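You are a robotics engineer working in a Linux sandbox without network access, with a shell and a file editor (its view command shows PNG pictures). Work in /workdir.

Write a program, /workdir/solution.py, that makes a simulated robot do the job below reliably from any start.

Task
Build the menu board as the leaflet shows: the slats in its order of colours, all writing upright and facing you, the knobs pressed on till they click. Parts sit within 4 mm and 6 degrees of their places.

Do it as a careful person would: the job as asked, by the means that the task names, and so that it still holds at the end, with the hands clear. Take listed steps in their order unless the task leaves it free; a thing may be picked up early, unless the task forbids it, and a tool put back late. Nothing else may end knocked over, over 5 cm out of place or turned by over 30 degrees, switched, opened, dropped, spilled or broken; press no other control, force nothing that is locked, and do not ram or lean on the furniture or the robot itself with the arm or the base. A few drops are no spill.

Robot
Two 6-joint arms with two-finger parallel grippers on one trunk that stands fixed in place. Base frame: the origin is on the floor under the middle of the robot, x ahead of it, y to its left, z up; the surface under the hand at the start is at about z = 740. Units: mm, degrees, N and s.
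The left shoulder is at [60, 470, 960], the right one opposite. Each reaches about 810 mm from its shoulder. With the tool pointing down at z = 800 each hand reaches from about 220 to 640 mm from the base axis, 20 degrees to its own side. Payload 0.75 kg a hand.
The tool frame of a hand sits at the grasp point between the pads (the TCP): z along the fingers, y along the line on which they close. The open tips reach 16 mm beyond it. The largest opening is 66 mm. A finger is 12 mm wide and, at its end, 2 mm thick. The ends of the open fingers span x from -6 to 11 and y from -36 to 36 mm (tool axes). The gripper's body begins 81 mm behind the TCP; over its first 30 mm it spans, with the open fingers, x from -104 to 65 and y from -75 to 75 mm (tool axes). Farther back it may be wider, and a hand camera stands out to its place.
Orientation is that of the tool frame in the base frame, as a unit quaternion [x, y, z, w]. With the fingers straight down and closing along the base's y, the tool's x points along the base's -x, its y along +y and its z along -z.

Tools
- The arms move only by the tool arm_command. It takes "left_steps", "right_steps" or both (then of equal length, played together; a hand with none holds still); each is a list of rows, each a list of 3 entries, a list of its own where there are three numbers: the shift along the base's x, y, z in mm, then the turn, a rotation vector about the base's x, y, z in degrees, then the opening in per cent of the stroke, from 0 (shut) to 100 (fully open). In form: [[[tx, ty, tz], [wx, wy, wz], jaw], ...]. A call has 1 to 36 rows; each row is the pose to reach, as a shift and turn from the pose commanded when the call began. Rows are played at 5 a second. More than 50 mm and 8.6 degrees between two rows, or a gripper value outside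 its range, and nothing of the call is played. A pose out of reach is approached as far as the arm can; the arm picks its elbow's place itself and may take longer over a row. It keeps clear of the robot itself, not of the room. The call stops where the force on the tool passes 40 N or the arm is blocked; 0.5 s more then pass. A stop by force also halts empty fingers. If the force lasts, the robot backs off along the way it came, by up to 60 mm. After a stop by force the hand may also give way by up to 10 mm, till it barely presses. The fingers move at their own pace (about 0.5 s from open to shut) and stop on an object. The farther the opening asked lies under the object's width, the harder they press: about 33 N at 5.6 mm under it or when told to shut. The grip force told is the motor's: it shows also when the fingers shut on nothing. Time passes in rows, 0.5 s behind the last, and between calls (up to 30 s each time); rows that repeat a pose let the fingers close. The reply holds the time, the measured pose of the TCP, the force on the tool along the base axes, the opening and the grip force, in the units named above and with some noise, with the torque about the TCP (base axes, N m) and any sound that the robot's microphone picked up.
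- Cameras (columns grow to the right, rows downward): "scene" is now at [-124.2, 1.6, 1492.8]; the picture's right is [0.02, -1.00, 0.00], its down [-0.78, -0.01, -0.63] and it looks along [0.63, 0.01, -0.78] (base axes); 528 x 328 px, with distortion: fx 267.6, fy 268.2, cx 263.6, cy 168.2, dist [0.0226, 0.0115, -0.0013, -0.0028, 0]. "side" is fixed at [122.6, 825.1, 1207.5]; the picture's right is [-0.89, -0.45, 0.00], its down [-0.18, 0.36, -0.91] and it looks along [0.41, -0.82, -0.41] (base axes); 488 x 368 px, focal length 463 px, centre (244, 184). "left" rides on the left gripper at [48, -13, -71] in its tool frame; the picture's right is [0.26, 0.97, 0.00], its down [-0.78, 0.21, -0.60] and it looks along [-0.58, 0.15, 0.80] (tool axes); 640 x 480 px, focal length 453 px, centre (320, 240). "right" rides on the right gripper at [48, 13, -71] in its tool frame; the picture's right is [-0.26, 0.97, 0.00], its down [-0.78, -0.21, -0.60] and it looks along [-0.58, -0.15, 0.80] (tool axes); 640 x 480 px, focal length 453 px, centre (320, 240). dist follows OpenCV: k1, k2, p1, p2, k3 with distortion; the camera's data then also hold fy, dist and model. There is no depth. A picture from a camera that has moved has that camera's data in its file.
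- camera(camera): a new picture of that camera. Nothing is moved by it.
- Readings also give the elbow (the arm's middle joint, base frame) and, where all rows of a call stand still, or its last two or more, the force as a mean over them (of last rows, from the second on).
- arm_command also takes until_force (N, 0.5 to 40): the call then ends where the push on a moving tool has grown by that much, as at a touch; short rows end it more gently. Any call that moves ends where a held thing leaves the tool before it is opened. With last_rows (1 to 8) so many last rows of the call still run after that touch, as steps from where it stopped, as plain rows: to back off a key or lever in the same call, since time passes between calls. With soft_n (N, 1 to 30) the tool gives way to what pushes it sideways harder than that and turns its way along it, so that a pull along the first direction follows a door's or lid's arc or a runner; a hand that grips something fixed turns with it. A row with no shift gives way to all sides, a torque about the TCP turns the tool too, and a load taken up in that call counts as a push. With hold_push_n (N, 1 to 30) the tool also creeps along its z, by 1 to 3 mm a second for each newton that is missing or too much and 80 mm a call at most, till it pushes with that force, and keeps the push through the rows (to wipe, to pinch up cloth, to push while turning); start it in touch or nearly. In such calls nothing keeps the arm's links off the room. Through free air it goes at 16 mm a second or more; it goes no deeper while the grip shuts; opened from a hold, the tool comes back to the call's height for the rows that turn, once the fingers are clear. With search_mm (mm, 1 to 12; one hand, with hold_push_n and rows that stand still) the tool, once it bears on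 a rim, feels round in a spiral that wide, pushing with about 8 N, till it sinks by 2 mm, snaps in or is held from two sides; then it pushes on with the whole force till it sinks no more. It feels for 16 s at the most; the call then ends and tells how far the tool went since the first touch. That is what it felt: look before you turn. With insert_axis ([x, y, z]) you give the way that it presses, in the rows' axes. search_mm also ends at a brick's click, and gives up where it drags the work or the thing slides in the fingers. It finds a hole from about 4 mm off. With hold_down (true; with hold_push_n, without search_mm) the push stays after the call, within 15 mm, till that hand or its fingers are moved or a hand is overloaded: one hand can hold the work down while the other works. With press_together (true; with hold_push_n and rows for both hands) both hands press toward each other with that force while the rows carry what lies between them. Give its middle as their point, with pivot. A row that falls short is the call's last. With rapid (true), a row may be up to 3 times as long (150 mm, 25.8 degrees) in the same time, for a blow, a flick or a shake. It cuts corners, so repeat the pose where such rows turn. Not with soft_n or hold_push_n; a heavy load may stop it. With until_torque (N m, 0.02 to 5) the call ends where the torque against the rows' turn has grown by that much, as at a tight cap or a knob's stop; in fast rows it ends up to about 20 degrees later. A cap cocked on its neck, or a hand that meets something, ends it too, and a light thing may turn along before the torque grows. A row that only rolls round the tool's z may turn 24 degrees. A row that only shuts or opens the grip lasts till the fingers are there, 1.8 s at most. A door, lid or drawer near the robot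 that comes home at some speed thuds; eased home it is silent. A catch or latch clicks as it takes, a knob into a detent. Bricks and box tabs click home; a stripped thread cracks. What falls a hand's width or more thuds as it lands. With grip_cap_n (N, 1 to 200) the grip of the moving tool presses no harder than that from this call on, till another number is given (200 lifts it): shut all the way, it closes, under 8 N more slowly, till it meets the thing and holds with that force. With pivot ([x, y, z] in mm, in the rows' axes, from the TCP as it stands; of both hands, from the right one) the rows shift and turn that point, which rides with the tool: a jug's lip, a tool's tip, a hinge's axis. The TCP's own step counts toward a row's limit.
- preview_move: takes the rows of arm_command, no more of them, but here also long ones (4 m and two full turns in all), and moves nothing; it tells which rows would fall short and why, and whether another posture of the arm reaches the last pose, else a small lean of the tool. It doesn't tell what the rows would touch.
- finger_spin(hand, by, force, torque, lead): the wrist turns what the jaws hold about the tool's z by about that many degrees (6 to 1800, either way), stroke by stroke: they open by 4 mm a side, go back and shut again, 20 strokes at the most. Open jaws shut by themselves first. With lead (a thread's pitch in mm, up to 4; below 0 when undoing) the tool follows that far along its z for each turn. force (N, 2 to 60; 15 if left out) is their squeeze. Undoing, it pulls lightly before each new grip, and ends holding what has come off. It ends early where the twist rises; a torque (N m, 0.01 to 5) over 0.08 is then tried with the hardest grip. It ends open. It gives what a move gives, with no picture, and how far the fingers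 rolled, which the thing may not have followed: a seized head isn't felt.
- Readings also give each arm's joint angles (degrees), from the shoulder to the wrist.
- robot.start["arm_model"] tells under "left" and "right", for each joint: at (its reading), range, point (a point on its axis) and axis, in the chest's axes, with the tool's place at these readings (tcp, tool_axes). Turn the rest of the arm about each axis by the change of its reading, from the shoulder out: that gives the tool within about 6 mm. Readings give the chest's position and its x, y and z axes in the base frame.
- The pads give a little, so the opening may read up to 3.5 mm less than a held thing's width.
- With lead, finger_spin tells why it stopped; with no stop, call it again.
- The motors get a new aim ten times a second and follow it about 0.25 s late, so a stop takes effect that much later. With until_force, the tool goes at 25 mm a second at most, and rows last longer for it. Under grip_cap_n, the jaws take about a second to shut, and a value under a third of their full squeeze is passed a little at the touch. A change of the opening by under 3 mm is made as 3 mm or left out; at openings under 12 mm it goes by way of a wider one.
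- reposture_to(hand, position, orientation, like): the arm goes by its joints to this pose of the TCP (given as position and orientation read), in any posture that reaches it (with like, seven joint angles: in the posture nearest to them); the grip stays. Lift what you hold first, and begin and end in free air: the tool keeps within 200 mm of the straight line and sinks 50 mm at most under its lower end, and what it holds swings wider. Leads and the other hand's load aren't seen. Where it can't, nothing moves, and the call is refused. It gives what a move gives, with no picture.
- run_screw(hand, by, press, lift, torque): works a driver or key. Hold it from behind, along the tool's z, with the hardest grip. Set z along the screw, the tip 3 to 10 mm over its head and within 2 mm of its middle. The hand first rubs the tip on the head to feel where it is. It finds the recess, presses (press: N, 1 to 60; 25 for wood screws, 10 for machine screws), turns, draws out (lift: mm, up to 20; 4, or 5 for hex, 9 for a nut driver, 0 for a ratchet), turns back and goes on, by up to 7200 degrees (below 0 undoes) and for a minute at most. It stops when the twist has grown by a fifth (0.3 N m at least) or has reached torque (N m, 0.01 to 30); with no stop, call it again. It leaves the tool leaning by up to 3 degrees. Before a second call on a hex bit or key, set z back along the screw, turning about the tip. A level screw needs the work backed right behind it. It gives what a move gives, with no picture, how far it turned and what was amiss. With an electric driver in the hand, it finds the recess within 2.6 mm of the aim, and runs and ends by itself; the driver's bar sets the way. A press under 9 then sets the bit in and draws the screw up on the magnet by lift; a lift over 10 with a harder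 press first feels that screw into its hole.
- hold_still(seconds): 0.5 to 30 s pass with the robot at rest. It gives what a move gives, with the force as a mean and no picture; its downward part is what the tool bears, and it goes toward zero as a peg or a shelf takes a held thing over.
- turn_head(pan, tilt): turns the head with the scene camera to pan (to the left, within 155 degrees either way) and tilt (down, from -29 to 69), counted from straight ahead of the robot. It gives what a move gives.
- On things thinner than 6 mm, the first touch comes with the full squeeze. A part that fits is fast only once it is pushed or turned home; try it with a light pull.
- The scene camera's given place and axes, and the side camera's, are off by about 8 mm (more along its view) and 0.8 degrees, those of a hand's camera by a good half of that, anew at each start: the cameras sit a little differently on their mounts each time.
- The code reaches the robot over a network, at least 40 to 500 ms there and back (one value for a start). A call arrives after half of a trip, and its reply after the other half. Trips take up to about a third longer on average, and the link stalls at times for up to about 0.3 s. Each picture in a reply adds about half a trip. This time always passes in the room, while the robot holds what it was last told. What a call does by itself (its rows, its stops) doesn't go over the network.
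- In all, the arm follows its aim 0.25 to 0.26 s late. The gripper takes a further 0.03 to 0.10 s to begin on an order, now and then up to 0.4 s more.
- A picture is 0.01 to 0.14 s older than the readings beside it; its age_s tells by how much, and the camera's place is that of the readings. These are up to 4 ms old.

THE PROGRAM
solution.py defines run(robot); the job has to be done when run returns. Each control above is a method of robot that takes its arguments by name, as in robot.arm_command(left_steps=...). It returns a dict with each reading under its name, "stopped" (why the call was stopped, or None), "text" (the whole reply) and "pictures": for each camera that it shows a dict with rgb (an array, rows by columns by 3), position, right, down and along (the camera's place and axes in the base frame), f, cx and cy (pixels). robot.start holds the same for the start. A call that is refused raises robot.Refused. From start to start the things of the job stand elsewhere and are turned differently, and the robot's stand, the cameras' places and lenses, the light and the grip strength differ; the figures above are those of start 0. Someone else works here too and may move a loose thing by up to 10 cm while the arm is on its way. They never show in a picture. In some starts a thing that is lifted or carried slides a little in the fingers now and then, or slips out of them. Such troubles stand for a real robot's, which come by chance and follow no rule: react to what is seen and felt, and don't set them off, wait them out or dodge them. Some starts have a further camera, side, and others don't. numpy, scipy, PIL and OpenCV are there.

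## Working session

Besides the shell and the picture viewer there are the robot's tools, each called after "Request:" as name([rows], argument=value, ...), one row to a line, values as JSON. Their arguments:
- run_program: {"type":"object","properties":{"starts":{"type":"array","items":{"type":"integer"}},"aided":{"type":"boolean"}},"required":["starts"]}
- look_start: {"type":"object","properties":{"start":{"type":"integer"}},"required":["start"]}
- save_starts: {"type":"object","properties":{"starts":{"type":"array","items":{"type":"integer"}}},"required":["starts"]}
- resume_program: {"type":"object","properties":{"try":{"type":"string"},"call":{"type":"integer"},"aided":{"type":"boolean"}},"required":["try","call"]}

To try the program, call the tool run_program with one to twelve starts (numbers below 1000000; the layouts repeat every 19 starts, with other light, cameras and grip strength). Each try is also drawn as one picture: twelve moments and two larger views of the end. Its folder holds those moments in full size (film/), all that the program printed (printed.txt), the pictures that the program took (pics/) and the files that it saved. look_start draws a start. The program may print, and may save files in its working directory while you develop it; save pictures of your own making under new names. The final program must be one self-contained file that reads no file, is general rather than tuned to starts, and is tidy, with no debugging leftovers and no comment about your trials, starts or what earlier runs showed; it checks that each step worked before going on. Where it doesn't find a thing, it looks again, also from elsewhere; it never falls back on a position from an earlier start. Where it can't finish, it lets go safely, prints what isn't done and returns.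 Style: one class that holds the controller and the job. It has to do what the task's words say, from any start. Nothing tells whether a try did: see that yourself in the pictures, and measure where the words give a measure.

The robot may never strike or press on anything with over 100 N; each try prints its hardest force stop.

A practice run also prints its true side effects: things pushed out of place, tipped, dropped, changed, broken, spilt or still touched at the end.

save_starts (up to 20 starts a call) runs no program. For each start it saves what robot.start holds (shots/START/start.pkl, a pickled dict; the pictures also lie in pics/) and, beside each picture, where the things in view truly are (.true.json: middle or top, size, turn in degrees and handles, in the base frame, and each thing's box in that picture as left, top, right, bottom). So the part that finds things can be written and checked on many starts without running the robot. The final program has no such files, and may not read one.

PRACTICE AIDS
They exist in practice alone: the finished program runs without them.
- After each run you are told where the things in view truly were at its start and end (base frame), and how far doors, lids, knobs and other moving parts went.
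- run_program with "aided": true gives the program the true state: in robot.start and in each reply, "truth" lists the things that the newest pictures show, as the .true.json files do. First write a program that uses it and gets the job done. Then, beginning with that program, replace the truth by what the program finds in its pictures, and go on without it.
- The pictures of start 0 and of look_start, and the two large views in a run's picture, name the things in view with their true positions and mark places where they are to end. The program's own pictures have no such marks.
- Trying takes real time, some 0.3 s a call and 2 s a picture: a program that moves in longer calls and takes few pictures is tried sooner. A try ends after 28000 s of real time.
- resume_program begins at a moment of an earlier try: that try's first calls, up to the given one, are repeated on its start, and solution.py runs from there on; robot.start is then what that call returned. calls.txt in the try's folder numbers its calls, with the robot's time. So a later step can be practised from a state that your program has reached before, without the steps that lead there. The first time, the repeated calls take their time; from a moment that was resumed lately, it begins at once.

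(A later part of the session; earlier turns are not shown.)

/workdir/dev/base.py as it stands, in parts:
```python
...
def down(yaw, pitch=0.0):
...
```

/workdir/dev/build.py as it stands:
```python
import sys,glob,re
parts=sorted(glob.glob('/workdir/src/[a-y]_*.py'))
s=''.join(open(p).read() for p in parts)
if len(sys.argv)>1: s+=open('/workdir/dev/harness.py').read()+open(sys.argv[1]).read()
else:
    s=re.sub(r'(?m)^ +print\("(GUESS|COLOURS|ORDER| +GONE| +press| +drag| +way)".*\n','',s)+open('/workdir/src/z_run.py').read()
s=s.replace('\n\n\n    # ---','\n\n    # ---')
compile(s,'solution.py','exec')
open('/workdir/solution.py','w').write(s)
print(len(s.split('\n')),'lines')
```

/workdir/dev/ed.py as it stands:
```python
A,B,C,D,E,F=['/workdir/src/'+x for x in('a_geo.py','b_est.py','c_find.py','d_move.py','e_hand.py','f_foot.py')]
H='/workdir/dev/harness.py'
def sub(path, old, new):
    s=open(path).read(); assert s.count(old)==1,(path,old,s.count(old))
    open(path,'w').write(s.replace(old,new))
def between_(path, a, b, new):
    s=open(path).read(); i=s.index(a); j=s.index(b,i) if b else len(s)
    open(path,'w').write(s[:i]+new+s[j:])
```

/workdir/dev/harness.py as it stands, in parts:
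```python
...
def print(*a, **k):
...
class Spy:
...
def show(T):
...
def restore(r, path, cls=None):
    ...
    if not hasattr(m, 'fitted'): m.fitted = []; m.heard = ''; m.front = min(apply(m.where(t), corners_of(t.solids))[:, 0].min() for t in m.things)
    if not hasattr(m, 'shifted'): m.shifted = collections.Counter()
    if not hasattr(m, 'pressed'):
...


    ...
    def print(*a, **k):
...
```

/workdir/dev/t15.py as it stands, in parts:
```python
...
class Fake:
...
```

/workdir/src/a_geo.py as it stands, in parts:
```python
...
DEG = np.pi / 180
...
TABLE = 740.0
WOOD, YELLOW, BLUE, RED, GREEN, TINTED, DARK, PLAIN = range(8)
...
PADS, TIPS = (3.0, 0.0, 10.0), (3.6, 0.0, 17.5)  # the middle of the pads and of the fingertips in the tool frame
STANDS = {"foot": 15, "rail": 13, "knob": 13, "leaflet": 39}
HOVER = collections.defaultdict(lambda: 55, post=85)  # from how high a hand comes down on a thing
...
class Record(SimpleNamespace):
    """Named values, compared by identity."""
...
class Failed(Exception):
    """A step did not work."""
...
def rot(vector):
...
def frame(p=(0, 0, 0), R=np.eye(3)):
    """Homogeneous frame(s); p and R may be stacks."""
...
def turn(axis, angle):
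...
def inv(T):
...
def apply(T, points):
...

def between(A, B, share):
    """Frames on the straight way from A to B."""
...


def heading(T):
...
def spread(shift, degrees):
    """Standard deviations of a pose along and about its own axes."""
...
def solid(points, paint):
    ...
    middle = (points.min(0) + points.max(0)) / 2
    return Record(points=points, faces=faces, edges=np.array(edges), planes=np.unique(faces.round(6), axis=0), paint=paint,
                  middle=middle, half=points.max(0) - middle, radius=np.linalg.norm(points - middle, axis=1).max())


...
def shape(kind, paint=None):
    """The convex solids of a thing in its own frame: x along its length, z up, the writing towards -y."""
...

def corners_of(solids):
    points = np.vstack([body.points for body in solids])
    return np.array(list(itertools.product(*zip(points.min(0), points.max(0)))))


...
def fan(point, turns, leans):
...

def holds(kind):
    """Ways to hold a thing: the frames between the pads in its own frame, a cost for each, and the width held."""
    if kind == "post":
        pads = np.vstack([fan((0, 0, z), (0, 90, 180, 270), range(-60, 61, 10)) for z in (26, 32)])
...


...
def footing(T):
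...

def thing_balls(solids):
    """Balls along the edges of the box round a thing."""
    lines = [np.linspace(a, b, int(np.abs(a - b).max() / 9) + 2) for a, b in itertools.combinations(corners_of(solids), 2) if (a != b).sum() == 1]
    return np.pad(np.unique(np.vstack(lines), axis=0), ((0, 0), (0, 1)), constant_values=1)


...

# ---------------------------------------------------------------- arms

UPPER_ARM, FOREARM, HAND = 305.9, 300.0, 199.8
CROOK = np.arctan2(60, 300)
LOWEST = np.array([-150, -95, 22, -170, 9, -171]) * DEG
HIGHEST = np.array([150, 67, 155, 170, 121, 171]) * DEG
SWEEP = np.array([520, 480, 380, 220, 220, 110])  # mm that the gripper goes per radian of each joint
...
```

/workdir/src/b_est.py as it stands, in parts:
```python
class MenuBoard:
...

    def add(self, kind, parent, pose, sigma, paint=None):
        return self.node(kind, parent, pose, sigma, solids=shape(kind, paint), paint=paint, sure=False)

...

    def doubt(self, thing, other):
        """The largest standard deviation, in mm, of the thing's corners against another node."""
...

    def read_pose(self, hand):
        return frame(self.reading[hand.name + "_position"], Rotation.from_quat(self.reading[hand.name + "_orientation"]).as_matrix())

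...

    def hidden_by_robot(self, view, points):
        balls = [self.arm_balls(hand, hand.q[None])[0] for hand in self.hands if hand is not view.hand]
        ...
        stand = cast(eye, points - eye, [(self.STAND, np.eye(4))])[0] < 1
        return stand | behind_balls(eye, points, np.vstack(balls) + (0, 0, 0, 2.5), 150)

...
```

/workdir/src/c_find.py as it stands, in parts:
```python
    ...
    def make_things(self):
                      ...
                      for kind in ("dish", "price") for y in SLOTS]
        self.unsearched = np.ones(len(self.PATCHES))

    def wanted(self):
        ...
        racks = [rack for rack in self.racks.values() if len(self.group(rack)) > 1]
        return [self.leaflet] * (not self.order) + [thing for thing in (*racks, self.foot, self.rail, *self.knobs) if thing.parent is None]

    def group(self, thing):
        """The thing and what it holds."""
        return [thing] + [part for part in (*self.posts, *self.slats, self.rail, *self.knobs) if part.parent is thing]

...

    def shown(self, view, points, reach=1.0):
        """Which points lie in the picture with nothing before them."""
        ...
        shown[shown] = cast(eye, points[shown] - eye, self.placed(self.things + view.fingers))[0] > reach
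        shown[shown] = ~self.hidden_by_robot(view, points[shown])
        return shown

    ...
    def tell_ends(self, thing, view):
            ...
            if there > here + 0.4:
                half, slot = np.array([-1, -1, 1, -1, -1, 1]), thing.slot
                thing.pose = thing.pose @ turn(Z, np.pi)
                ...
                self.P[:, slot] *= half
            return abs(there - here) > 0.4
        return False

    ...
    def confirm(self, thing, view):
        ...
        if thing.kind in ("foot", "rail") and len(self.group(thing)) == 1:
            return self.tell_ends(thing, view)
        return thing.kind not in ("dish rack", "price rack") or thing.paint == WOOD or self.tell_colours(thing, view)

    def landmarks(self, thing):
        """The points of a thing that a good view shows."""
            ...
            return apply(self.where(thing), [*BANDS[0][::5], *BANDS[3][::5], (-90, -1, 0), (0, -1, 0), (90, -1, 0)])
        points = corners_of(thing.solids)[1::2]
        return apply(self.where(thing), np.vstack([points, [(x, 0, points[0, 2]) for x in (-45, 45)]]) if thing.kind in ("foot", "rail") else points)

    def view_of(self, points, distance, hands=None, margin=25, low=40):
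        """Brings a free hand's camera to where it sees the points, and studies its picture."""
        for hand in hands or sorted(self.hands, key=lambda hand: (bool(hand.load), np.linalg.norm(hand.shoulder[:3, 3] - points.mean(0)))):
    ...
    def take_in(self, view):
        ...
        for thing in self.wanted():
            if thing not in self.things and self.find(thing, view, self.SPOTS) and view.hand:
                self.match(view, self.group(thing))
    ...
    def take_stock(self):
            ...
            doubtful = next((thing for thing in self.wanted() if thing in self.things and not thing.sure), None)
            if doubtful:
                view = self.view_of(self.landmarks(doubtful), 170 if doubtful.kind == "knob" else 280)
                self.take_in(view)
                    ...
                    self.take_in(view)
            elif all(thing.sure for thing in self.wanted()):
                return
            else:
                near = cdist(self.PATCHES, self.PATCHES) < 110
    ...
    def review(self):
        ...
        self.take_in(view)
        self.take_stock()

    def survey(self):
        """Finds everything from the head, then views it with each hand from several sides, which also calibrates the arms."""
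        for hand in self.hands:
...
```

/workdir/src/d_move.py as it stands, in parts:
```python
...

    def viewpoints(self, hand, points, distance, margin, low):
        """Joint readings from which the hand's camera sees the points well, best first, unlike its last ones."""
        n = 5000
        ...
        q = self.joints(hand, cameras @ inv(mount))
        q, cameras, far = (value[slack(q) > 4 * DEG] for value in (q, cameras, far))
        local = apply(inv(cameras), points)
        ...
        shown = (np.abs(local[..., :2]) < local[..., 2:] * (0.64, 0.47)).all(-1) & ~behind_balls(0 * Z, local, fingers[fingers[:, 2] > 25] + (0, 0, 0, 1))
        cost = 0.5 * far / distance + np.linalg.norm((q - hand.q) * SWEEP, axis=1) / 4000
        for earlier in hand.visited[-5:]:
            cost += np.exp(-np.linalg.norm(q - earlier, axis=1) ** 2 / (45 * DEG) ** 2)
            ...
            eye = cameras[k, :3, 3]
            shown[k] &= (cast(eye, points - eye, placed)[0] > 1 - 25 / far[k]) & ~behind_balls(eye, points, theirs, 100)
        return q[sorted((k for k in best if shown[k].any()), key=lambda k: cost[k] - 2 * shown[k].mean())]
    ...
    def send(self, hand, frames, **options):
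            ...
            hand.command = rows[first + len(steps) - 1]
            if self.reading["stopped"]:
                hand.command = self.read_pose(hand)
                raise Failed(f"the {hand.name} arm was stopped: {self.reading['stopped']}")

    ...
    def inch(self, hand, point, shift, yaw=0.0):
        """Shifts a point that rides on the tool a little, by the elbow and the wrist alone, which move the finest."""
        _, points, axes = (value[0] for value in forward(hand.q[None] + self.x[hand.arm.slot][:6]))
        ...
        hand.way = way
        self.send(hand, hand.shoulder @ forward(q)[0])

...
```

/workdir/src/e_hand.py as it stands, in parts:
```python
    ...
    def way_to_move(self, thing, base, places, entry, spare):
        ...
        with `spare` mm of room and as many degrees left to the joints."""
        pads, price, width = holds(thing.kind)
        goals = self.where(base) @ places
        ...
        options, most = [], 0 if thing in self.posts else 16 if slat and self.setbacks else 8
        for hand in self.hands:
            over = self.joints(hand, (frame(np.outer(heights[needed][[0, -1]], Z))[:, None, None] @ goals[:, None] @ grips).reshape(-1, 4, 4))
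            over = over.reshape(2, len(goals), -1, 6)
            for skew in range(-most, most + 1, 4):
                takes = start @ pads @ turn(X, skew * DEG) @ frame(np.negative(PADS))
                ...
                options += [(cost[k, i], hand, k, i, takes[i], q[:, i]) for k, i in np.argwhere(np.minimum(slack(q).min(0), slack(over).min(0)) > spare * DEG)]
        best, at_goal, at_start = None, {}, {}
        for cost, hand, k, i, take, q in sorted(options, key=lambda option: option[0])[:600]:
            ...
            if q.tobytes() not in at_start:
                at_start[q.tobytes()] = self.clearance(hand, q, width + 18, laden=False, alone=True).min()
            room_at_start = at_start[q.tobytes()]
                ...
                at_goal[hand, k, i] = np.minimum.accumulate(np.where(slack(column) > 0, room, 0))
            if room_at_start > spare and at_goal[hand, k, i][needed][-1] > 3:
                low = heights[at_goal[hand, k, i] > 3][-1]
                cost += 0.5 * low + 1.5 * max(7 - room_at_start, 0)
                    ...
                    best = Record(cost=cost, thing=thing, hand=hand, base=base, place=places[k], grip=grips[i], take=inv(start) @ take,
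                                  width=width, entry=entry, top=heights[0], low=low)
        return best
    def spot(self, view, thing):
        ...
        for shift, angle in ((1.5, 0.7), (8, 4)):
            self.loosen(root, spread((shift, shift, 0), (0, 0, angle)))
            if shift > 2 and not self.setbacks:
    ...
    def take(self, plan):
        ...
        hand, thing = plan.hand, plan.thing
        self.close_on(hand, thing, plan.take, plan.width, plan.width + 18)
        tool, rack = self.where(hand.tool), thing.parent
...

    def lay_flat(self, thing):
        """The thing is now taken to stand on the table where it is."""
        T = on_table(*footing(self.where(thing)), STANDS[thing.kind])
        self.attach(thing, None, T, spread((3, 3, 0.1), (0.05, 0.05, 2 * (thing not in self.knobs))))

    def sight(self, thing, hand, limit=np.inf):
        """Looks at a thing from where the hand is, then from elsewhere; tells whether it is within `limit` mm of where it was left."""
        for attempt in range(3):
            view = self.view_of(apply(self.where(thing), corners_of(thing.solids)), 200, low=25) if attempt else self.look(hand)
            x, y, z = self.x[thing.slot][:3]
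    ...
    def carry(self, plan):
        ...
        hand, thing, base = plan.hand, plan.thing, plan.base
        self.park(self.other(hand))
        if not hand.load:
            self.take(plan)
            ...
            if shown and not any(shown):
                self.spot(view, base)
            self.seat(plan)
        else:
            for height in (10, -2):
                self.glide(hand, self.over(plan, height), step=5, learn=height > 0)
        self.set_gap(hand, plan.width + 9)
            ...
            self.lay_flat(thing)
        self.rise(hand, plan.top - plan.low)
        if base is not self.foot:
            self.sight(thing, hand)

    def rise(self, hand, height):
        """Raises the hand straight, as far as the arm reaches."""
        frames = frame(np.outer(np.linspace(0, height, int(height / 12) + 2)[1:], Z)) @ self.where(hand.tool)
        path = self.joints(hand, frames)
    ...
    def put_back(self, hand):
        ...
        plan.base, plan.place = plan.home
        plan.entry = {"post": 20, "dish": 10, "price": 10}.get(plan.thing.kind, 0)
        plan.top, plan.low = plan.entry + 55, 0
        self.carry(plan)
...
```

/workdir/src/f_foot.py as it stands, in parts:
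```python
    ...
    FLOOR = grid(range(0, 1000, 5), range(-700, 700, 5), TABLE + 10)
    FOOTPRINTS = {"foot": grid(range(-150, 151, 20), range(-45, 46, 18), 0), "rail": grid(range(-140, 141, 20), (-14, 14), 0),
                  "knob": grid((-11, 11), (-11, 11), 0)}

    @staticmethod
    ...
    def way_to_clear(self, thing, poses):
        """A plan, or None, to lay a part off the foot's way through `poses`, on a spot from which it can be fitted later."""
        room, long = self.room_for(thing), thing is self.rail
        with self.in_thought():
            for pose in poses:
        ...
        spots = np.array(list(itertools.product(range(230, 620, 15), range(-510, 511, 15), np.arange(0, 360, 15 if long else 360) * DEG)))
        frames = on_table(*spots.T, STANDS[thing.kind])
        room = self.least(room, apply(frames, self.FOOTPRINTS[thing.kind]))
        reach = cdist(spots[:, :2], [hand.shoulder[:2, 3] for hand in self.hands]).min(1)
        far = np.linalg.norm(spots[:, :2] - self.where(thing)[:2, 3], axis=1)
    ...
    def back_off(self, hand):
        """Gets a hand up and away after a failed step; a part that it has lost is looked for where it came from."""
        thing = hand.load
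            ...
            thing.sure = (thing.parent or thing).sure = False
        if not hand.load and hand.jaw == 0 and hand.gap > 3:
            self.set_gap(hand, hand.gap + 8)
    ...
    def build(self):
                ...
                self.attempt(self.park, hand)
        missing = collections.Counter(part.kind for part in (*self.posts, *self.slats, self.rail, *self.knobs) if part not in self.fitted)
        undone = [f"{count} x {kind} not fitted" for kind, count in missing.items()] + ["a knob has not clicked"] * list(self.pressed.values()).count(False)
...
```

```bash
cd /workdir; rm -rf /tmp/src_040; cp -r src /tmp/src_040; cat > /tmp/p1.py <<'E'
exec(open('/workdir/dev/ed.py').read())
# ---- geometry
sub(A,'''def between(A, B, share):''','''def level(T):
    """The frame at T with the room's axes."""
    return frame(T[:3, 3])


def between(A, B, share):''')
sub(A,'''    return Record(points=points, faces=faces, edges=np.array(edges), planes=np.unique(faces.round(6), axis=0), paint=paint,
                  middle=middle, half=points.max(0) - middle, radius=np.linalg.norm(points - middle, axis=1).max())''',
'''    return Record(points=points, faces=faces, triangles=points[hull.simplices], edges=np.array(edges), planes=np.unique(faces.round(6), axis=0),
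                  paint=paint, middle=middle, half=points.max(0) - middle, radius=np.linalg.norm(points - middle, axis=1).max())''')
sub(A,'''def corners_of(solids):
    points = np.vstack([body.points for body in solids])
    return np.array(list(itertools.product(*zip(points.min(0), points.max(0)))))
''','''def points_of(solids):
    return np.vstack([body.points for body in solids])


def corners_of(solids):
    points = points_of(solids)
    return np.array(list(itertools.product(*zip(points.min(0), points.max(0)))))


def skin(solids, count):
    """About so many points that are spread evenly over the outside of a thing, and their normals."""
    triangles, normals = np.vstack([body.triangles for body in solids]), np.vstack([body.faces[:, :3] for body in solids])
    areas = np.linalg.norm(np.cross(triangles[:, 1] - triangles[:, 0], triangles[:, 2] - triangles[:, 0]), axis=1).cumsum()
    k = np.searchsorted(areas, (np.arange(count) + 0.5) / count * areas[-1])
    shares = np.diff(np.sort(np.outer(np.arange(count), (0.7549, 0.5698)) % 1), prepend=0, append=1)
    points, normals = np.einsum("nk,nkc->nc", shares, triangles[k]), normals[k]
    inner = np.any([((points + 8 * normals) @ body.planes[:, :3].T + body.planes[:, 3] < 0).all(1) for body in solids], axis=0)
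    return points[~inner], normals[~inner]


def misfit(solids, A, B):
    """How far a thing at A is from filling the room that it does at B."""
    return cdist(apply(A, points_of(solids)), apply(B, points_of(solids))).min(1).max()


def settled(solids, T):
    """The frame of a thing at T once its lowest side lies on the table."""
    up = T[:3, np.abs(T[2, :3]).argmax()]
    R = rot(np.cross(up, Z) * np.sign(up[2]) / np.sinc(np.arccos(min(abs(up[2]), 1)) / np.pi)) @ T[:3, :3]
    return frame((*T[:2, 3], TABLE - (points_of(solids) @ R[2]).min()), R)
''')
sub(A,'''def holds(kind):
    """Ways to hold a thing: the frames between the pads in its own frame, a cost for each, and the width held."""
''','''def holds(kind, flat):
    """Ways to hold a thing: the frames between the pads in its own frame, a cost for each, and the width held.
    A slat that lies flat is held by its edges, with the fingertips as deep as its underside."""
    if flat:
        places = (0, -20, 20, -45, 45, -68, 68) if kind == "dish" else (0, -8, 8, -16, 16, -25, 25)
        pads = np.vstack([fan((x, 0, 7.5 * np.cos(lean * DEG) + 5.3 * abs(np.sin(lean * DEG)) - 3), (0, 180), [lean])
                          for x in places for lean in range(-54, 55, 9)])
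        pads = np.vstack([turn(X, side * np.pi / 2) @ pads for side in (-1, 1)])
        return pads, 0.5 * np.abs(pads[:, 0, 3]), 32
''')
sub(A,'''def thing_balls(solids):
    """Balls along the edges of the box round a thing."""
    lines = [np.linspace(a, b, int(np.abs(a - b).max() / 9) + 2)''','''def thing_balls(solids, step=9):
    """Balls along the edges of the box round a thing."""
    lines = [np.linspace(a, b, int(np.abs(a - b).max() / step) + 2)''')
sub(A,'''# ---------------------------------------------------------------- arms
''','''def clue_at(view, points):
    """What the picture says for (up to 1) or against (down to -1) the sought part being at these points."""
    px, depth = project(view, points)
    column, row = (np.clip(px[..., k] + 0.5, 0, view.size[k] - 1).astype(int) for k in (0, 1))
    return view.clues[row, column] * (depth < view.depth[row, column] + 4) * in_picture(view, px, depth)


def backing(views, poses, points, normals):
    """For each pose: the clues under the part's silhouettes in all views, as a share of its skin."""
    points, normals, total = apply(poses, points), normals @ np.swapaxes(poses[:, :3, :3], 1, 2), 0
    for view in views:
        towards = view.T[:3, 3] - poses[:, :3, 3]
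        facing = np.maximum(normals @ (towards / np.linalg.norm(towards, axis=1, keepdims=True))[:, :, None], 0)[..., 0]
        total = total + (clue_at(view, points) * facing).mean(1)
    return total / len(views)


def likeliest(solids, views, spots, random):
    """The pose, of any attitude, that is best backed by the views, and its backing. It is climbed to from seeds on these spots."""
    sides, corners, hull = frame(R=Rotation.create_group("O").as_matrix()), corners_of(solids), points_of(solids)
    lever = 1 / np.maximum(np.abs(corners[:, [[1, 2], [0, 2], [0, 1]]]).max((0, 2)), 20)

    def best_of(poses, count, points, normals):
        poses[..., 2, 3] += np.maximum(TABLE - apply(poses, hull)[..., 2].min(-1), 0)
        scores = np.array([backing(views, row, points, normals) for row in poses]) - 2e-4 * (poses[..., 2, 3] - TABLE)
        best = poses[scores.argmax(0), np.arange(scores.shape[1])]
        return best[np.argsort(-scores.max(0))[:count]], scores.max()

    poses = np.array([frame(spots) @ turn(Z, random.uniform(0, 7, len(spots))) @ random.choice(sides, len(spots)) for _ in range(12)])
    poses = best_of(poses, 40, *skin(solids, 100))[0]
    for turns, steps, keep, count in ((sides[:1], (15, 3), 2, 150), (sides, (8, 1.5), 4, 250), (sides[:1], (2, 0.4), 1, 3000)):
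        poses, samples = (poses[:, None] @ turns).reshape(-1, 4, 4), skin(solids, count)
        for step in np.geomspace(*steps, 20):
            noise = step * random.normal(size=(8, len(poses), 6)) * (random.random((8, len(poses), 6)) < 0.45)
            moves = frame(noise[..., :3], rot((noise[..., 3:] * lever).reshape(-1, 3)).reshape(8, -1, 3, 3))
            poses, score = best_of(np.vstack([poses[None], poses @ moves]), len(poses), *samples)
        poses = poses[:keep]
    return poses[0], score


def likeness(first, second):
    """The best correlation, over small shifts, of two pictures of a slat's face (nan: hidden); nan if too little of them shows."""
    def along_rows(image, both):
        return np.where(both, image - np.where(both, image, 0).sum(1, keepdims=True) / both.sum(1, keepdims=True).clip(1), 0).ravel()
    scores = [np.nan]
    for shift in itertools.product(range(-2, 3), range(-4, 5)):
        moved = np.roll(second, shift, (0, 1))
        both = np.isfinite(first + moved)
        if both.mean() > 0.3:
            a, b = along_rows(first, both), along_rows(moved, both)
            scores.append(a @ b / np.sqrt((a @ a) * (b @ b) + 1e-9))
    return np.fmax.reduce(scores)


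# ---------------------------------------------------------------- arms
''')
sub(A,'LOWEST = np.array([-150, -95, 22, -170, 9, -171]) * DEG\nHIGHEST = np.array([150, 67, 155, 170, 121, 171]) * DEG','LOWEST = np.array([-150, -95, 22, -165, 11, -171]) * DEG\nHIGHEST = np.array([150, 67, 155, 165, 121, 171]) * DEG')
# ---- estimates
sub(B,'solids=shape(kind, paint), paint=paint, sure=False)','solids=shape(kind, paint), paint=paint, sure=False, fallen=False, read=True)')
sub(B,'''    def add(self, kind,''','''    def turn_round(self, thing, flip):
        """The thing is taken to be turned by `flip`, a half turn about one of its own axes or none."""
        signs, slot = np.tile(np.diag(flip)[:3].round(), 2), thing.slot
        thing.pose = thing.pose @ flip
        self.x[slot] *= signs
        self.P[slot] *= signs[:, None]
        self.P[:, slot] *= signs

    def add(self, kind,''')
between_(B,'    def doubt(self, thing, other):','    def read_pose(','')
sub(B,'def hidden_by_robot(self, view, points):','def hidden_by_robot(self, view, points, beyond=150):')
sub(B,'(0, 0, 0, 2.5), 150)','(0, 0, 0, 2.5), beyond)')
# ---- finding
sub(C,'''        return [self.leaflet] * (not self.order) + [thing for thing in (*racks, self.foot, self.rail, *self.knobs) if thing.parent is None]''',
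'''        return [self.leaflet] * (not self.order) + [thing for thing in (*racks, self.foot, *self.parts) if thing.parent is None]''')
sub(C,'''[part for part in (*self.posts, *self.slats, self.rail, *self.knobs) if part.parent is thing]''','''[part for part in self.parts if part.parent is thing]''')
sub(C,'''        self.unsearched = np.ones(len(self.PATCHES))
''','''        self.parts = [*self.posts, *self.slats, self.rail, *self.knobs]
        self.unsearched = np.ones(len(self.PATCHES))
''')
sub(F,'for part in (*self.posts, *self.slats, self.rail, *self.knobs) if part not in self.fitted','for part in self.parts if part not in self.fitted')
sub(C,'def shown(self, view, points, reach=1.0):','def shown(self, view, points, reach=1.0, beyond=150):')
sub(C,'~self.hidden_by_robot(view, points[shown])','~self.hidden_by_robot(view, points[shown], beyond)')
between_(C,'                half, slot = np.array([-1','            return abs(there - here)','                self.turn_round(thing, turn(Z, np.pi))\n')
sub(C,'''            return self.tell_ends(thing, view)
''','''            return self.tell_ends(thing, view)
        if thing in self.slats:
            return self.read_slat(thing, view) is not None
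''')
sub(C,'''        points = corners_of(thing.solids)[1::2]
''','''        points = corners_of(thing.solids)[slice(None) if thing.fallen else slice(1, None, 2)]
''')
sub(C,'''    def view_of(self, points, distance, hands=None, margin=25, low=40):
        """Brings a free hand's camera to where it sees the points, and studies its picture."""''','''    def view_of(self, points, distance, hands=None, margin=25, low=40, facing=0 * Z):
        """Brings a free hand's camera to where it sees the points, and studies its picture. Unless the hand is named, the other one parks."""''')
sub(C,'''            self.park(self.other(hand))
            for q in itertools.chain.from_iterable(self.viewpoints(hand, points, distance * k, margin, low)[:2] for k in (1, 1.4, 1.9)):''',
'''            if not hands:
                self.park(self.other(hand))
            for q in itertools.chain.from_iterable(self.viewpoints(hand, points, distance * k, margin, low, facing)[:2] for k in (1, 1.4, 1.9)):''')
sub(C,'if thing not in self.things and self.find(thing, view, self.SPOTS) and view.hand:','if thing not in self.things and not thing.fallen and self.find(thing, view, self.SPOTS) and view.hand:')
sub(C,'''            if doubtful:
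                view = self.view_of''','''            fallen = next((thing for thing in self.wanted() if thing not in self.things and thing.fallen), None)
            if doubtful:
                view = self.view_of''')
sub(C,'''            elif all(thing.sure for thing in self.wanted()):
                return
''','''            elif fallen:
                self.find_fallen(fallen)
            elif all(thing.sure for thing in self.wanted()):
                return
''')
sub(C,'''        for hand in self.hands:
            for k in range(6):
''','''        for hand in self.hands:
            self.park(self.other(hand))
            for k in range(6):
''')
sub(C,'''        self.take_stock()
        self.front =''','''        self.take_stock()
        for kind in ("price", "dish"):
            self.note_writing(self.group(self.racks[kind])[1:])
        self.front =''')
# ---- moving
sub(D,'''    def viewpoints(self, hand, points, distance, margin, low):
        """Joint readings from which the hand's camera sees the points well, best first, unlike its last ones."""''','''    def viewpoints(self, hand, points, distance, margin, low, facing):
        """Joint readings from which the hand's camera sees the points well, best first: unlike its last ones, and on the side `facing`."""''')
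sub(D,'(value[slack(q) > 4 * DEG] for value in (q, cameras, far))','(value[(slack(q) > 4 * DEG) & (q[:, 4] > 25 * DEG)] for value in (q, cameras, far))')
sub(D,'''axis=1) / 4000
''','''axis=1) / 4000 + 2.5 * cameras[:, :3, 2] @ facing
''')
sub(D,'~behind_balls(eye, points, theirs, 100)','~behind_balls(eye, points, theirs, 0 if facing.any() else 100)')
sub(D,'''            if self.reading["stopped"]:
                hand.command = self.read_pose(hand)
                raise Failed(f"the {hand.name} arm was stopped: {self.reading['stopped']}")''','''            if self.reading["stopped"] or "out of reach" in self.reading["text"]:
                hand.command = self.read_pose(hand)
                raise Failed(f"the {hand.name} arm was stopped: {self.reading['stopped'] or 'it fell short'}")''')
between_(D,'        """Shifts a point that rides on the tool a little','        self.send(hand, hand.shoulder @ forward(q)[0])','''        """Shifts a point that rides on the tool a little. The elbow and the wrist move the finest, and will do for a tool that points down."""
        _, points, axes = (value[0] for value in forward(hand.q[None] + self.x[hand.arm.slot][:6]))
        motion, n = np.c_[np.cross(axes, point - apply(self.where(hand.base), points)), axes[:, ::-1]], 4 if axes[5, 2] < -0.3 else 6
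        change = np.r_[np.zeros(6 - n), np.linalg.solve(motion[-n:, :n].T, np.r_[shift, yaw, 0, 0][:n])]
        way = np.where(np.abs(change) > 0.04 * DEG, np.sign(change), hand.way) * (np.arange(6) >= 6 - n)
        q = inverse(inv(hand.shoulder) @ hand.command[None]) + change + (way - hand.way) * hand.drag[:, 1] * (1, 1, 0.7, 0.7, 0.7, 0.7)
        hand.way = way
''')
# ---- handling
between_(E,'        pads, price, width = holds(thing.kind)','        best, at_goal, at_start = None','''        start, slat = self.where(thing), thing in self.slats
        flat = slat and start[2, 2] < 0.7
        pads, price, width = holds(thing.kind, flat)
        goals, grips, opening = self.where(base) @ places, pads @ frame(np.negative(PADS)), width + (12 if thing.fallen else 18)
        least = 3 if base else 9  # the room needed at the goal; on the table it is judged that much higher up
        heights = np.linspace(entry + (55 if slat else 30), 0, 24 if slat else 4) + (0 if base else least)
        needed = heights > entry - (18 if flat else 32) if slat else heights >= 0
        options, most = [], 0 if thing in self.posts or thing.fallen else 16 if slat and self.setbacks else 8
        for hand in self.hands:
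            over = self.joints(hand, (frame(np.outer(heights[needed][[0, -1]], Z))[:, None, None] @ goals[:, None] @ grips).reshape(-1, 4, 4))
            over = over.reshape(2, len(goals), -1, 6)
            for skew in range(-most, most + 1, 4):
                takes = start @ pads @ turn(X, skew * DEG) @ frame(np.negative(PADS))
                q = np.array([self.joints(hand, frame(lift * Z) @ takes) for lift in (5 * thing.fallen, HOVER[thing.kind])])
                cost = (strain(q).sum(0) + strain(over).sum(0)) / 4 + 3 * abs(skew) + 25 * (2 + grips[:, 2, 2] + takes[:, 2, 2]) + price
                cost = cost + 100 * takes[:, 2, 1] ** 2 + self.random.uniform(0, 4 * self.setbacks, len(grips))
                fit = (np.minimum(slack(q).min(0), slack(over).min(0)) > spare * DEG) & (takes[:, 2, 2] < -0.3) & (np.abs(takes[:, 2, 1]) < 0.55)
                options += [(cost[k, i], hand, k, i, takes[i], q[:, i]) for k, i in np.argwhere(fit)]
''')
sub(E,'self.clearance(hand, q, width + 18, laden=False','self.clearance(hand, q, opening, laden=False')
sub(E,'at_goal[hand, k, i][needed][-1] > 3:','at_goal[hand, k, i][needed][-1] > least:')
sub(E,'low = heights[at_goal[hand, k, i] > 3][-1]','low = heights[at_goal[hand, k, i] > least][-1]')
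sub(E,'width=width, entry=entry, top=heights[0], low=low)','width=width, opening=opening, entry=entry, top=heights[0], low=low, flat=flat)')
sub(E,'plan.take, plan.width, plan.width + 18)','plan.take, plan.width, plan.opening)')
sub(E,'self.loosen(root, spread((shift, shift, 0), (0, 0, angle)))','self.loosen(root, spread((shift, shift, 0), (0, 0, angle)), level(self.where(root)))')
between_(E,'    def lay_flat(self, thing):','    def sight(','''    def lay_flat(self, thing):
        """The thing is now taken to rest on the table where it is; a fallen one may lean on something."""
        now = self.where(thing)
        T = settled(thing.solids, now)
        leaning = thing.fallen and misfit(thing.solids, now, T) > 4
        self.attach(thing, None, now if leaning else T, spread(2 * leaning, 2 * leaning + 1.5 * (thing.fallen and thing in self.knobs)))
        self.loosen(thing, spread((3, 3, 0.1), (0.05, 0.05, 2)), level(T))

''')
sub(E,'''                self.spot(view, base)
            self.seat(plan)
''','''                self.spot(view, base)
            if not thing.read and not self.right_way_up(plan):
                return self.put_back(hand)
            self.seat(plan)
''')
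sub(E,'''        self.rise(hand, plan.top - plan.low)
''','''        if base and plan.flat:
            self.rise(hand, 35, -self.where(hand.tool)[:3, 2])
        self.rise(hand, plan.top - plan.low)
''')
sub(E,'''    def rise(self, hand, height):
        """Raises the hand straight, as far as the arm reaches."""
        frames = frame(np.outer(np.linspace(0, height, int(height / 12) + 2)[1:], Z))''','''    def rise(self, hand, height, up=Z):
        """Draws the hand straight away, as far as the arm reaches."""
        frames = frame(np.outer(np.linspace(0, height, int(height / 12) + 2)[1:], up))''')
sub(E,'''        plan.entry = {"post": 20, "dish": 10, "price": 10}.get(plan.thing.kind, 0)
''','''        plan.entry = 0 if not plan.base else 20 if plan.thing in self.posts else 10
''')
# ---- job
sub(F,'''    FOOTPRINTS = {"foot": grid(range(-150, 151, 20), range(-45, 46, 18), 0), "rail": grid(range(-140, 141, 20), (-14, 14), 0),
                  "knob": grid((-11, 11), (-11, 11), 0)}
''','''    FOOTPRINTS = {"foot": grid(range(-150, 151, 20), range(-45, 46, 18), 0), "rail": grid(range(-140, 141, 20), (-14, 14), 0)}
''')
sub(F,'''        room, long = self.room_for(thing), thing is self.rail
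''','''        room, rest = self.room_for(thing), settled(thing.solids, frame(R=self.where(thing)[:3, :3]))
        long = thing not in self.knobs or rest[2, 2] < 0.5
''')
sub(F,'''        frames = on_table(*spots.T, STANDS[thing.kind])
        room = self.least(room, apply(frames, self.FOOTPRINTS[thing.kind]))
''','''        frames = on_table(*spots.T, -TABLE) @ rest
        room = self.least(room, apply(frames, thing_balls(thing.solids, 30)[:, :3]))
''')
between_(F,'        """Gets a hand up and away after a failed step','        if not hand.load and hand.jaw == 0','''        """Gets a hand up and away after a failed step, and notes a part that it has lost."""
        thing, plan = hand.load, hand.plan
        if thing and not self.grips(hand, plan.width):
            hand.load = None
            self.lose(thing, [plan.home, (plan.base, plan.place)])
''')
open('/workdir/src/e_lost.py','w').write('''
    # ------------------------------------------------------------ fallen parts

    def lose(self, thing, seats):
        """From now on the part is looked for round where it is; it may also have dropped into one of the seats (base, place)."""
        self.attach(thing, None, self.where(thing), spread(0, 0))
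        self.forget(thing)
        thing.fallen, thing.seats = thing is not self.rail, [seat for seat in seats if seat[0]]
        if not thing.fallen:
            self.lay_flat(thing)

    def add_clues(self, view, thing):
        """Notes in a view which pixels speak for or against the part, and how far away the known things are there."""
        eye, paint, step = view.T[:3, 3], thing.solids[0].paint, 4 if view.hand else 2
        pixels = grid(*(np.arange(0, size, step) + step / 2 for size in view.size))[:, None, :2]
        rays = cv2.undistortPoints((pixels - view.centre) / view.f, np.eye(3), None if view.dist is None else np.array(view.dist))[:, 0]
        rays, placed = np.c_[rays, np.ones(len(rays))] @ view.T[:3, :3].T, self.placed(self.things + view.fingers)
        depth, which = cast(eye, rays, placed)
        table = (eye[2] - TABLE) / np.maximum(-rays[:, 2], 0.05)
        points = eye + np.minimum(depth, table)[:, None] * rays
        silent = np.isin(np.array([body.paint for body, _ in placed] + [-1])[which], (paint, PLAIN)) | self.hidden_by_robot(view, points)
        view.depth, silent = (cv2.resize(np.float32(value).reshape(-1, view.size[1] // step).T, view.size, interpolation=cv2.INTER_NEAREST)
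                              for value in (np.minimum(depth, 9999), silent))
        millimetre, like = view.f[0] / np.median(table[table < 2.5 * table.min()]), view.maps[paint]
        if paint == DARK:
            like = ramp(cv2.morphologyEx(like, cv2.MORPH_TOPHAT, np.ones((int(45 * millimetre),) * 2)), 0.5, 1.1) * (1 - view.maps[TINTED])
        elif paint != WOOD:
            like = cv2.morphologyEx(like, cv2.MORPH_CLOSE, np.ones((int(2 * millimetre) * 2 + 1,) * 2))
        view.clues = (2 * like - 1) * (1 - cv2.dilate(silent, np.ones((step + 3,) * 2)))
        return view

    def find_fallen(self, thing):
        """Finds a part that has slipped out, however it lies, from more and more views round where it fell."""
        last, views = self.where(thing), [self.add_clues(self.look(), thing)]
        reach = 150 if thing in self.knobs else 70
        weight = np.exp(-cdist(self.PATCHES[:, :2], [last[:2, 3]])[:, 0] / reach) * (self.PATCHES[:, 0] > self.front - 30)
        near, points = cdist(self.PATCHES, self.PATCHES) < 120, None
        spots = np.vstack([self.SPOTS + (0, 0, height) for height in (5, 18, 35)] + [last[:3, 3] + self.random.normal(0, (30, 30, 70), (8000, 3))])
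        spots = spots[(spots[:, 0] > self.front - 50) & (spots[:, 0] < 750) & (spots[:, 2] > TABLE)]
        for _ in range(14):
            chosen = near[(near @ weight).argmax()]
            aimed = points is not None
            view = self.view_of(points if aimed else self.PATCHES[chosen], 230 if aimed else 330, low=40 if aimed else 60)
            weight[self.shown(view, self.PATCHES)] *= 0.1
            weight[chosen] *= 0.7
            views.append(self.add_clues(view, thing))
            promise = sum(clue_at(view, spots) for view in views) - cdist(spots[:, :2], [last[:2, 3]])[:, 0] / (8 * reach)
            T, score = likeliest(thing.solids, views, spots[np.argsort(-promise)[:300]], self.random)
            backed = np.array([backing([view], T[None], *skin(thing.solids, 500))[0] for view in views[1:]])
            print("FALLEN", thing.kind, show(T), round(score, 2), backed)
            points = apply(T, corners_of(thing.solids)) if score > 0.03 and backed.min() > -0.03 else None
            if aimed and points is not None and (backed > 0.05).sum() > 1:
                return self.adopt(thing, T, last, view)
        thing.fallen = thing not in self.knobs
        raise Failed(f"the {thing.kind} that slipped out can't be found")

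    def adopt(self, thing, T, last, view):
        """Takes a fallen part to be at T, or in the seat that this fits; a slat is taken to point as it last did till it has been read."""
        flips = self.FLIPS if thing in self.slats else self.FLIPS[:1]
        self.attach(thing, None, max(T @ flips, key=lambda T: 3 * T[:3, 0] @ last[:3, 0] + T[2, 2]), spread(2, 2))
        self.things.append(thing)
        self.match(view, [thing])
        for base, place in thing.seats:
            offset = (inv(self.where(base) @ place) @ T)[0, 3] * (thing in self.slats and base is not self.foot)
            if misfit(thing.solids, self.where(thing), self.where(base) @ place @ frame(offset * X)) < 5:
                thing.fallen = False
                return self.attach(thing, base, place @ frame(offset * X), spread((1, 0.5, 0.5), 0.5))
        thing.read = thing not in self.slats
        self.lay_flat(thing)

    FLIPS = np.array([np.eye(4), *(turn(axis, np.pi) for axis in (X, Y, Z))])

    def face(self, view, slat, T):
        """How pale the front of a slat at T shows, millimetre by millimetre; nan where it doesn't show."""
        half = int(slat.solids[0].half[0]) - 3
        points = apply(T, [(x, -3.1, z) for z in range(-13, 14) for x in range(-half, half + 1)])
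        away = points - view.T[:3, 3]
        shown = self.shown(view, points, 0.995, -10) & (away @ T[:3, 1] > 0.4 * np.linalg.norm(away, axis=1))
        pale = np.full(len(points), np.nan)
        colours = pixels_at(view, np.moveaxis(cv2.GaussianBlur(view.rgb, (0, 0), 1.2), 2, 0), points[shown]) + 4
        pale[shown] = colours.min(0) / colours.max(0)
        return pale.reshape(27, -1)

    def view_of_fronts(self, slats, hands=None):
        points = np.vstack([apply(self.where(slat), np.linspace(-0.8, 0.8, 5)[:, None] * slat.solids[0].half * X - 4 * Y) for slat in slats])
        return self.view_of(points, 200, hands, low=20, facing=-self.where(slats[0])[:3, 1])

    def note_writing(self, slats):
        """Keeps a picture of each slat's writing, to tell its top from its bottom if it should fall."""
        faces = {slat: [] for slat in slats}
        for _ in range(3):
            unread = [slat for slat in slats if not any(np.isfinite(face).mean() > 0.6 for face in faces[slat])]
            view = unread and self.view_of_fronts(unread)
            for slat in unread:
                faces[slat].append(self.face(view, slat, self.where(slat)))
                slat.writing = max(faces[slat], key=lambda face: np.isfinite(face).sum())

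    def read_slat(self, slat, view):
        """Turns the estimate of a slat so that its writing is as it was in the rack, or else hidden. Gives that turn; None if no face shows."""
        scores = np.array([likeness(slat.writing, self.face(view, slat, T)) for T in self.where(slat) @ self.FLIPS])
        print("READ", slat.kind, scores)
        if np.isnan(scores).all():
            return None
        flip = self.FLIPS[np.nan_to_num(scores, nan=0.35).argmax()]
        self.turn_round(slat, flip)
        slat.read = slat.read or np.nanmax(scores) > 0.35
        return flip

    def right_way_up(self, plan):
        """Reads with the other hand a slat that was picked up face down and is now held over its place."""
        slat, other = plan.thing, self.other(plan.hand)
        for _ in range(3):
            flip = self.read_slat(slat, self.view_of_fronts([slat], [other]))
            if flip is not None:
                self.park(other)
                plan.home = plan.home[0], plan.home[1] @ flip
                return slat.read and np.trace(flip) > 3
        raise Failed(f"the {slat.kind} can't be read")
''')
E
python3 /tmp/p1.py; grep -n "\.doubt(" src/*; python3 dev/build.py; sed -i 's/(GUESS|COLOURS/(GUESS|FALLEN|READ|COLOURS/' dev/build.py; cat dev/mock.py dev/t27.py
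```

```text
1905 lines
exec(open('/workdir/dev/t15.py').read())
def load(s): return restore(Fake(),'%s_start%d/ck_survey.pkl'%('025' if s<10 else '026',s))
K=0.36
def px(p): return (int((560-p[1])*K*16),int((880-p[0])*K*16))
def poly(im,T,solids,col,fill=False):
    c=apply(T,corners_of(solids));h=cv2.convexHull(np.array([px(p) for p in c]))
    cv2.fillPoly(im,[h],col,cv2.LINE_AA,4) if fill else cv2.polylines(im,[h],True,col,1,cv2.LINE_AA,4)
def draw(m,title=''):
    im=np.full((int(720*K),int(1160*K),3),245,np.uint8)
    for h in m.hands: cv2.circle(im,px(h.shoulder[:3,3]),int(590*K*16),(200,200,200),1,cv2.LINE_AA,4)
    for t in m.things:
        col={'foot':(60,140,200),'rail':(0,160,0),'knob':(0,0,0),'leaflet':(220,200,200),'post':(0,0,200),'dish':(200,0,0),'price':(200,0,0)}.get(t.kind,(160,160,160))
        poly(im,m.where(t),t.solids,col,True)
        if t.kind in('foot','rail'): cv2.circle(im,px(apply(m.where(t),[(45,0,0)])[0]),32,(255,255,255),-1,cv2.LINE_AA,4)
    cv2.putText(im,title,(4,14),0,.45,(0,0,0));cv2.rectangle(im,(0,0),im.shape[1::-1],(0,0,0))
    return im
def save(ims,name,cols=4):
    ims=ims+[np.zeros_like(ims[0])]*(-len(ims)%cols);cv2.imwrite(name,np.vstack([np.hstack(ims[i:i+cols]) for i in range(0,len(ims),cols)]))
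exec(open('mock.py').read())
def simulate(m,im,fit=False):
    try:
      for it in range(16):
        mv=m.next_move()
        if not mv: break
        f,p=mv
        if f.__name__=='drag':
            poses=[st.pose for st in itertools.takewhile(lambda st: st.pinch,p[2:])];print('   drag',p[1].pinch.hand.name,'skew',p[1].pinch.skew,len(poses),np.array(poses[-1])/(1,1,DEG))
            for q in poses: poly(im,on_table(*q,15),m.foot.solids,(120,180,230))
            poly(im,on_table(*q,15),m.foot.solids,(0,60,140))
            m.attach(m.foot,None,on_table(*(np.array(poses[-1])+np.random.normal(0,1,3)*(2,2,.8*DEG)),15),spread(0,0))
        elif f.__name__=='fetch':
            print('   fetch',p.hand.name,p.shift,show(p.grip),'skew %.0f'%(np.arcsin(p.grip[2,1])/DEG));m.attach(m.rail,None,frame(p.shift)@m.where(m.rail),spread(0,0));poly(im,m.where(m.rail),m.rail.solids,(255,200,0))
        else:
            print('   aside',p.thing.kind,p.hand.name,'cost %.0f'%p.cost,show(p.place),show(p.grip));m.attach(p.thing,None,p.place,spread(0,0));poly(im,p.place,p.thing.solids,(255,0,255))
    except Failed as e: print('FAILED',e)
    poly(im,m.where(m.foot),m.foot.solids,(0,0,255))
if sys.argv[0].endswith('t27.py'):
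  ims=[]
  for s in sys.argv[2:]:
    m=load(int(s)) if s.isdigit() else restore(Fake(),s);print('LAYOUT',s,'front %.0f'%m.front);t0=time.time();im=draw(m,str(s))
    simulate(m,im);ims.append(im);print('   time %.0f'%(time.time()-t0),flush=True)
    save(ims,sys.argv[1],4)
```

```bash
cd /workdir/dev; python3 - <<'E'
exec(open('/workdir/dev/ed.py').read())
sub(H,"    if not hasattr(m, 'shifted')","""    if not hasattr(m, 'parts'):
        m.parts = [*m.posts, *m.slats, m.rail, *m.knobs]
        for t in set(m.things + m.parts): t.fallen = False; t.read = True; t.solids = shape(t.kind, t.paint)
    if not hasattr(m, 'shifted')""")
E
cat > t50.py <<'E'
exec(open('mock.py').read())
import re
rng=np.random.default_rng(int(sys.argv[1]));kinds=sys.argv[3:]
runs=['036_start%d'%s for s in (51,52,54,55,56,58,59,60)]+['040_start61','040_start64','040_start66']
cases=[]
for run in runs:
    for l in open('/workdir/runs/'+run+'/log.txt'):
        g=re.match(r'FIT (\w+) call (\d+)',l)
        if g and g[1] in kinds and os.path.exists('/workdir/runs/%s/ck_%04d.pkl'%(run,int(g[2])-1)): cases.append('%s/ck_%04d.pkl'%(run,int(g[2])-1))
tot=collections.Counter()
for c in rng.choice(cases,int(sys.argv[2])):
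    m=restore(Fake(),c);things,places=m.steps()[len(m.fitted)];p=m.way_to_fit(things,places,1)
    if not p: print('no plan at all',c);continue
    t=p.thing;a=m.where(t)[:3,3];b=(m.where(m.foot)@places[0])[:3,3]
    for _ in range(200):
        pos=a+rng.uniform(0,1)*(b-a)+rng.normal(0,35,3)
        side=turn(X,rng.choice([-1,1])*np.pi/2)@(turn(Z,rng.integers(4)*np.pi/2) if t.kind in('post','knob') else np.eye(4))
        T=settled(t.solids,frame(pos)@turn(Z,-np.pi/2+rng.normal(0,.7 if t.kind in('dish','price') else 3))@side)
        if pos[0]>m.front and m.room_at(apply(T,thing_balls(t.solids)[:,:3]),[o for o in m.things if o is not t]).min()>0: break
    m.attach(t,None,T,spread(0,0));t.fallen=True;t0=time.time()
    room=m.room_at(apply(T,thing_balls(t.solids)[:,:3]),[o for o in m.things if o is not t]).min()
    p=m.way_to_fit([t],places,1);how='direct'
    if not p:
        mv=m.make_way([t],[footing(m.where(m.foot))]);p=mv and mv[1];how='aside' if p else 'NONE pick=%s'%bool(m.way_to_move(t,None,T[None],0,2))
    tot[t.kind,how]+=1
    print(c[4:],t.kind,len(m.fitted),T[:2,3].round(),'yaw %.0f'%(heading(T)/DEG),'up',T[2,:3].round(),'room %.0f'%room,how,*((p.hand.name,'cost %.0f low %.0f'%(p.cost,p.low),(m.joints(p.hand,(m.where(p.base)@p.place@p.grip)[None])[0]/DEG).round()) if p else ()),'%.0fs'%(time.time()-t0),flush=True)
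print(sorted(tot.items()))
E
(timeout 500 python3 t50.py 1 30 dish price > /tmp/o1.txt 2>&1 &); timeout 500 python3 t50.py 2 20 post knob > /tmp/o2.txt 2>&1; sleep 20; cat /tmp/o1.txt /tmp/o2.txt
```

```text
start58/ck_0309.pkl price 4 [ 475. -102.] yaw -111 up [ 0. -1. -0.] room 4 NONE pick=False 1s
start58/ck_0459.pkl price 8 [ 319. -196.] yaw -140 up [0. 1. 0.] room 7 aside right cost 46 low 9 [   3.   40.   94.    9.   66. -160.] 1s
start61/ck_0418.pkl dish 5 [447.  52.] yaw -91 up [ 0. -1.  0.] room 13 NONE pick=False 2s
start66/ck_0376.pkl price 6 [ 530. -256.] yaw -70 up [-0.  1.  0.] room 6 direct right cost 47 low 20 [ 27.  70.  58.  74. 108. 139.] 1s
start51/ck_0331.pkl price 6 [508. -71.] yaw -52 up [ 0. -1.  0.] room 6 NONE pick=False 0s
start52/ck_0334.pkl dish 7 [510. 250.] yaw -88 up [-0. -1.  0.] room 20 direct left cost 35 low 16 [-68.  51.  98. 120.  73. 115.] 0s
start64/ck_0285.pkl dish 3 [483. 147.] yaw -61 up [ 0.  1. -0.] room 7 aside left cost 32 low 9 [ -35.   58.   54.   -3.   68. -125.] 1s
start66/ck_0376.pkl price 6 [ 434. -167.] yaw -100 up [-0.  1.  0.] room 5 NONE pick=False 2s
start54/ck_0438.pkl price 8 [ 332. -213.] yaw -100 up [-0.  1. -0.] room 6 direct right cost 61 low 31 [ 31.  72.  49.  75. 109. 148.] 0s
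start55/ck_0393.pkl price 6 [ 468. -149.] yaw -102 up [0. 1. 0.] room 5 direct right cost 55 low 26 [ 36.  68.  63.  78. 102. 137.] 0s
start64/ck_0435.pkl dish 7 [490. 162.] yaw -70 up [ 0.  1. -0.] room 11 aside left cost 32 low 9 [ -35.   58.   54.   -3.   68. -131.] 1s
start56/ck_0576.pkl price 8 [ 270. -167.] yaw -55 up [-0. -1.  0.] room 17 direct right cost 47 low 31 [  78.   52.   93.  -82.   94. -126.] 1s
start55/ck_0278.pkl dish 3 [413. 158.] yaw -85 up [0. 1. 0.] room 23 direct left cost 62 low 48 [ -33.   74.   56.  -73.  110. -135.] 0s
start64/ck_0285.pkl dish 3 [512. 189.] yaw -53 up [ 0.  1. -0.] room 3 aside left cost 32 low 9 [ -33.   53.   64.  -11.   57. -127.] 1s
start54/ck_0473.pkl dish 9 [382. 218.] yaw -29 up [ 0. -1.  0.] room 1 direct left cost 38 low 15 [-72.  42. 109. 110.  79. -59.] 0s
start56/ck_0542.pkl dish 7 [372. 169.] yaw -177 up [-0. -1. -0.] room 9 direct left cost 66 low 31 [-79.  49. 104. 102.  85. -66.] 1s
start60/ck_0227.pkl dish 3 [477. 182.] yaw -75 up [-0. -1.  0.] room 0 direct left cost 59 low 48 [-63.  57. 108. 144.  80. -83.] 0s
start59/ck_0296.pkl dish 3 [460. 158.] yaw -123 up [-0.  1.  0.] room 21 direct left cost 64 low 56 [-32.  76.  54. -75. 107.  47.] 0s
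start51/ck_0477.pkl price 10 [473. -77.] yaw -76 up [-0. -1.  0.] room 7 direct right cost 35 low 15 [  73.   45.  101. -108.   77. -122.] 1s
start51/ck_0295.pkl dish 5 [320. 195.] yaw -97 up [-0. -1.  0.] room 1 direct left cost 83 low 66 [-73.  50. 114. 109.  84. -74.] 1s
start64/ck_0435.pkl dish 7 [480. 110.] yaw -93 up [ 0. -1.  0.] room 22 direct left cost 43 low 31 [-72.  49. 101. 103.  82. -62.] 1s
start64/ck_0184.pkl post 1 [489. -72.] yaw -12 up [ 0. -1.  0.] room 1 NONE pick=False 0s
start54/ck_0684.pkl knob 14 [ 277. -307.] yaw -131 up [1. 0. 0.] room 33 direct right cost 17 low 0 [ 35.  13. 110.  62.  44. -99.] 0s
start52/ck_0118.pkl post 1 [ 386. -180.] yaw -38 up [-1.  0. -0.] room 6 direct right cost 20 low 0 [34. 36. 95. 82. 48. 60.] 0s
start55/ck_0206.pkl post 1 [395.  -1.] yaw 0 up [ 1. -0.  0.] room 1 NONE pick=False 0s
start56/ck_0723.pkl knob 12 [396. 200.] yaw -162 up [-0.  1.  0.] room 2 direct left cost 30 low 0 [-31.  22.  96. -51.  73. 108.] 0s
start61/ck_0795.pkl knob 14 [ 308. -425.] yaw 0 up [ 1. -0. -0.] room 35 NONE pick=False 0s
start58/ck_0140.pkl post 0 [512. -41.] yaw 6 up [ 0.  1. -0.] room 42 NONE pick=True 2s
start52/ck_0066.pkl post 0 [ 425. -285.] yaw -101 up [ 0. -1.  0.] room 0 NONE pick=False 0s
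start55/ck_0654.pkl knob 13 [ 376. -160.] yaw 0 up [-1. -0.  0.] room 18 direct right cost 20 low 0 [ 79.  29.  85. -55.  66. 102.] 0s
start59/ck_0672.pkl knob 13 [ 380. -219.] yaw -66 up [ 0. -1.  0.] room 49 direct right cost 18 low 0 [ 77.  29.  85. -59.  64. 101.] 0s
start61/ck_0795.pkl knob 14 [ 347. -207.] yaw 29 up [ 0. -1.  0.] room 54 NONE pick=False 0s
start61/ck_0236.pkl post 0 [ 444. -132.] yaw 0 up [1. 0. 0.] room 2 NONE pick=False 0s
start66/ck_0696.pkl knob 14 [ 433. -290.] yaw -63 up [ 0.  1. -0.] room 13 direct right cost 36 low 0 [ 67.  22.  95. -49.  75. 117.] 0s
start54/ck_0153.pkl post 0 [338. 196.] yaw 155 up [-1.  0. -0.] room 1 direct left cost 17 low 0 [-25.  20. 117. -78.  47. -55.] 0s
start64/ck_0621.pkl knob 12 [ 384. -378.] yaw 0 up [1. 0. 0.] room 12 direct right cost 17 low 0 [ 67.  48.  49. -29.  38.  37.] 0s
start51/ck_0551.pkl knob 12 [289.  64.] yaw 0 up [-1.  0.  0.] room 7 NONE pick=False 0s
start59/ck_0226.pkl post 1 [ 353. -306.] yaw -139 up [ 0. -1.  0.] room 7 direct right cost 38 low 0 [ 77.  36.  89. -64.  58. -68.] 0s
start55/ck_0158.pkl post 0 [ 360. -124.] yaw -86 up [-0. -1.  0.] room 0 NONE pick=True 1s
start54/ck_0187.pkl post 1 [ 408. -147.] yaw -90 up [ 0.  1. -0.] room 3 NONE pick=False 0s
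start60/ck_0195.pkl post 2 [ 354. -248.] yaw 77 up [-0. -1. -0.] room 1 NONE pick=False 0s
[(('knob', 'NONE pick=False'), 3), (('knob', 'direct'), 6), (('post', 'NONE pick=False'), 6), (('post', 'NONE pick=True'), 2), (('post', 'direct'), 3)]
```

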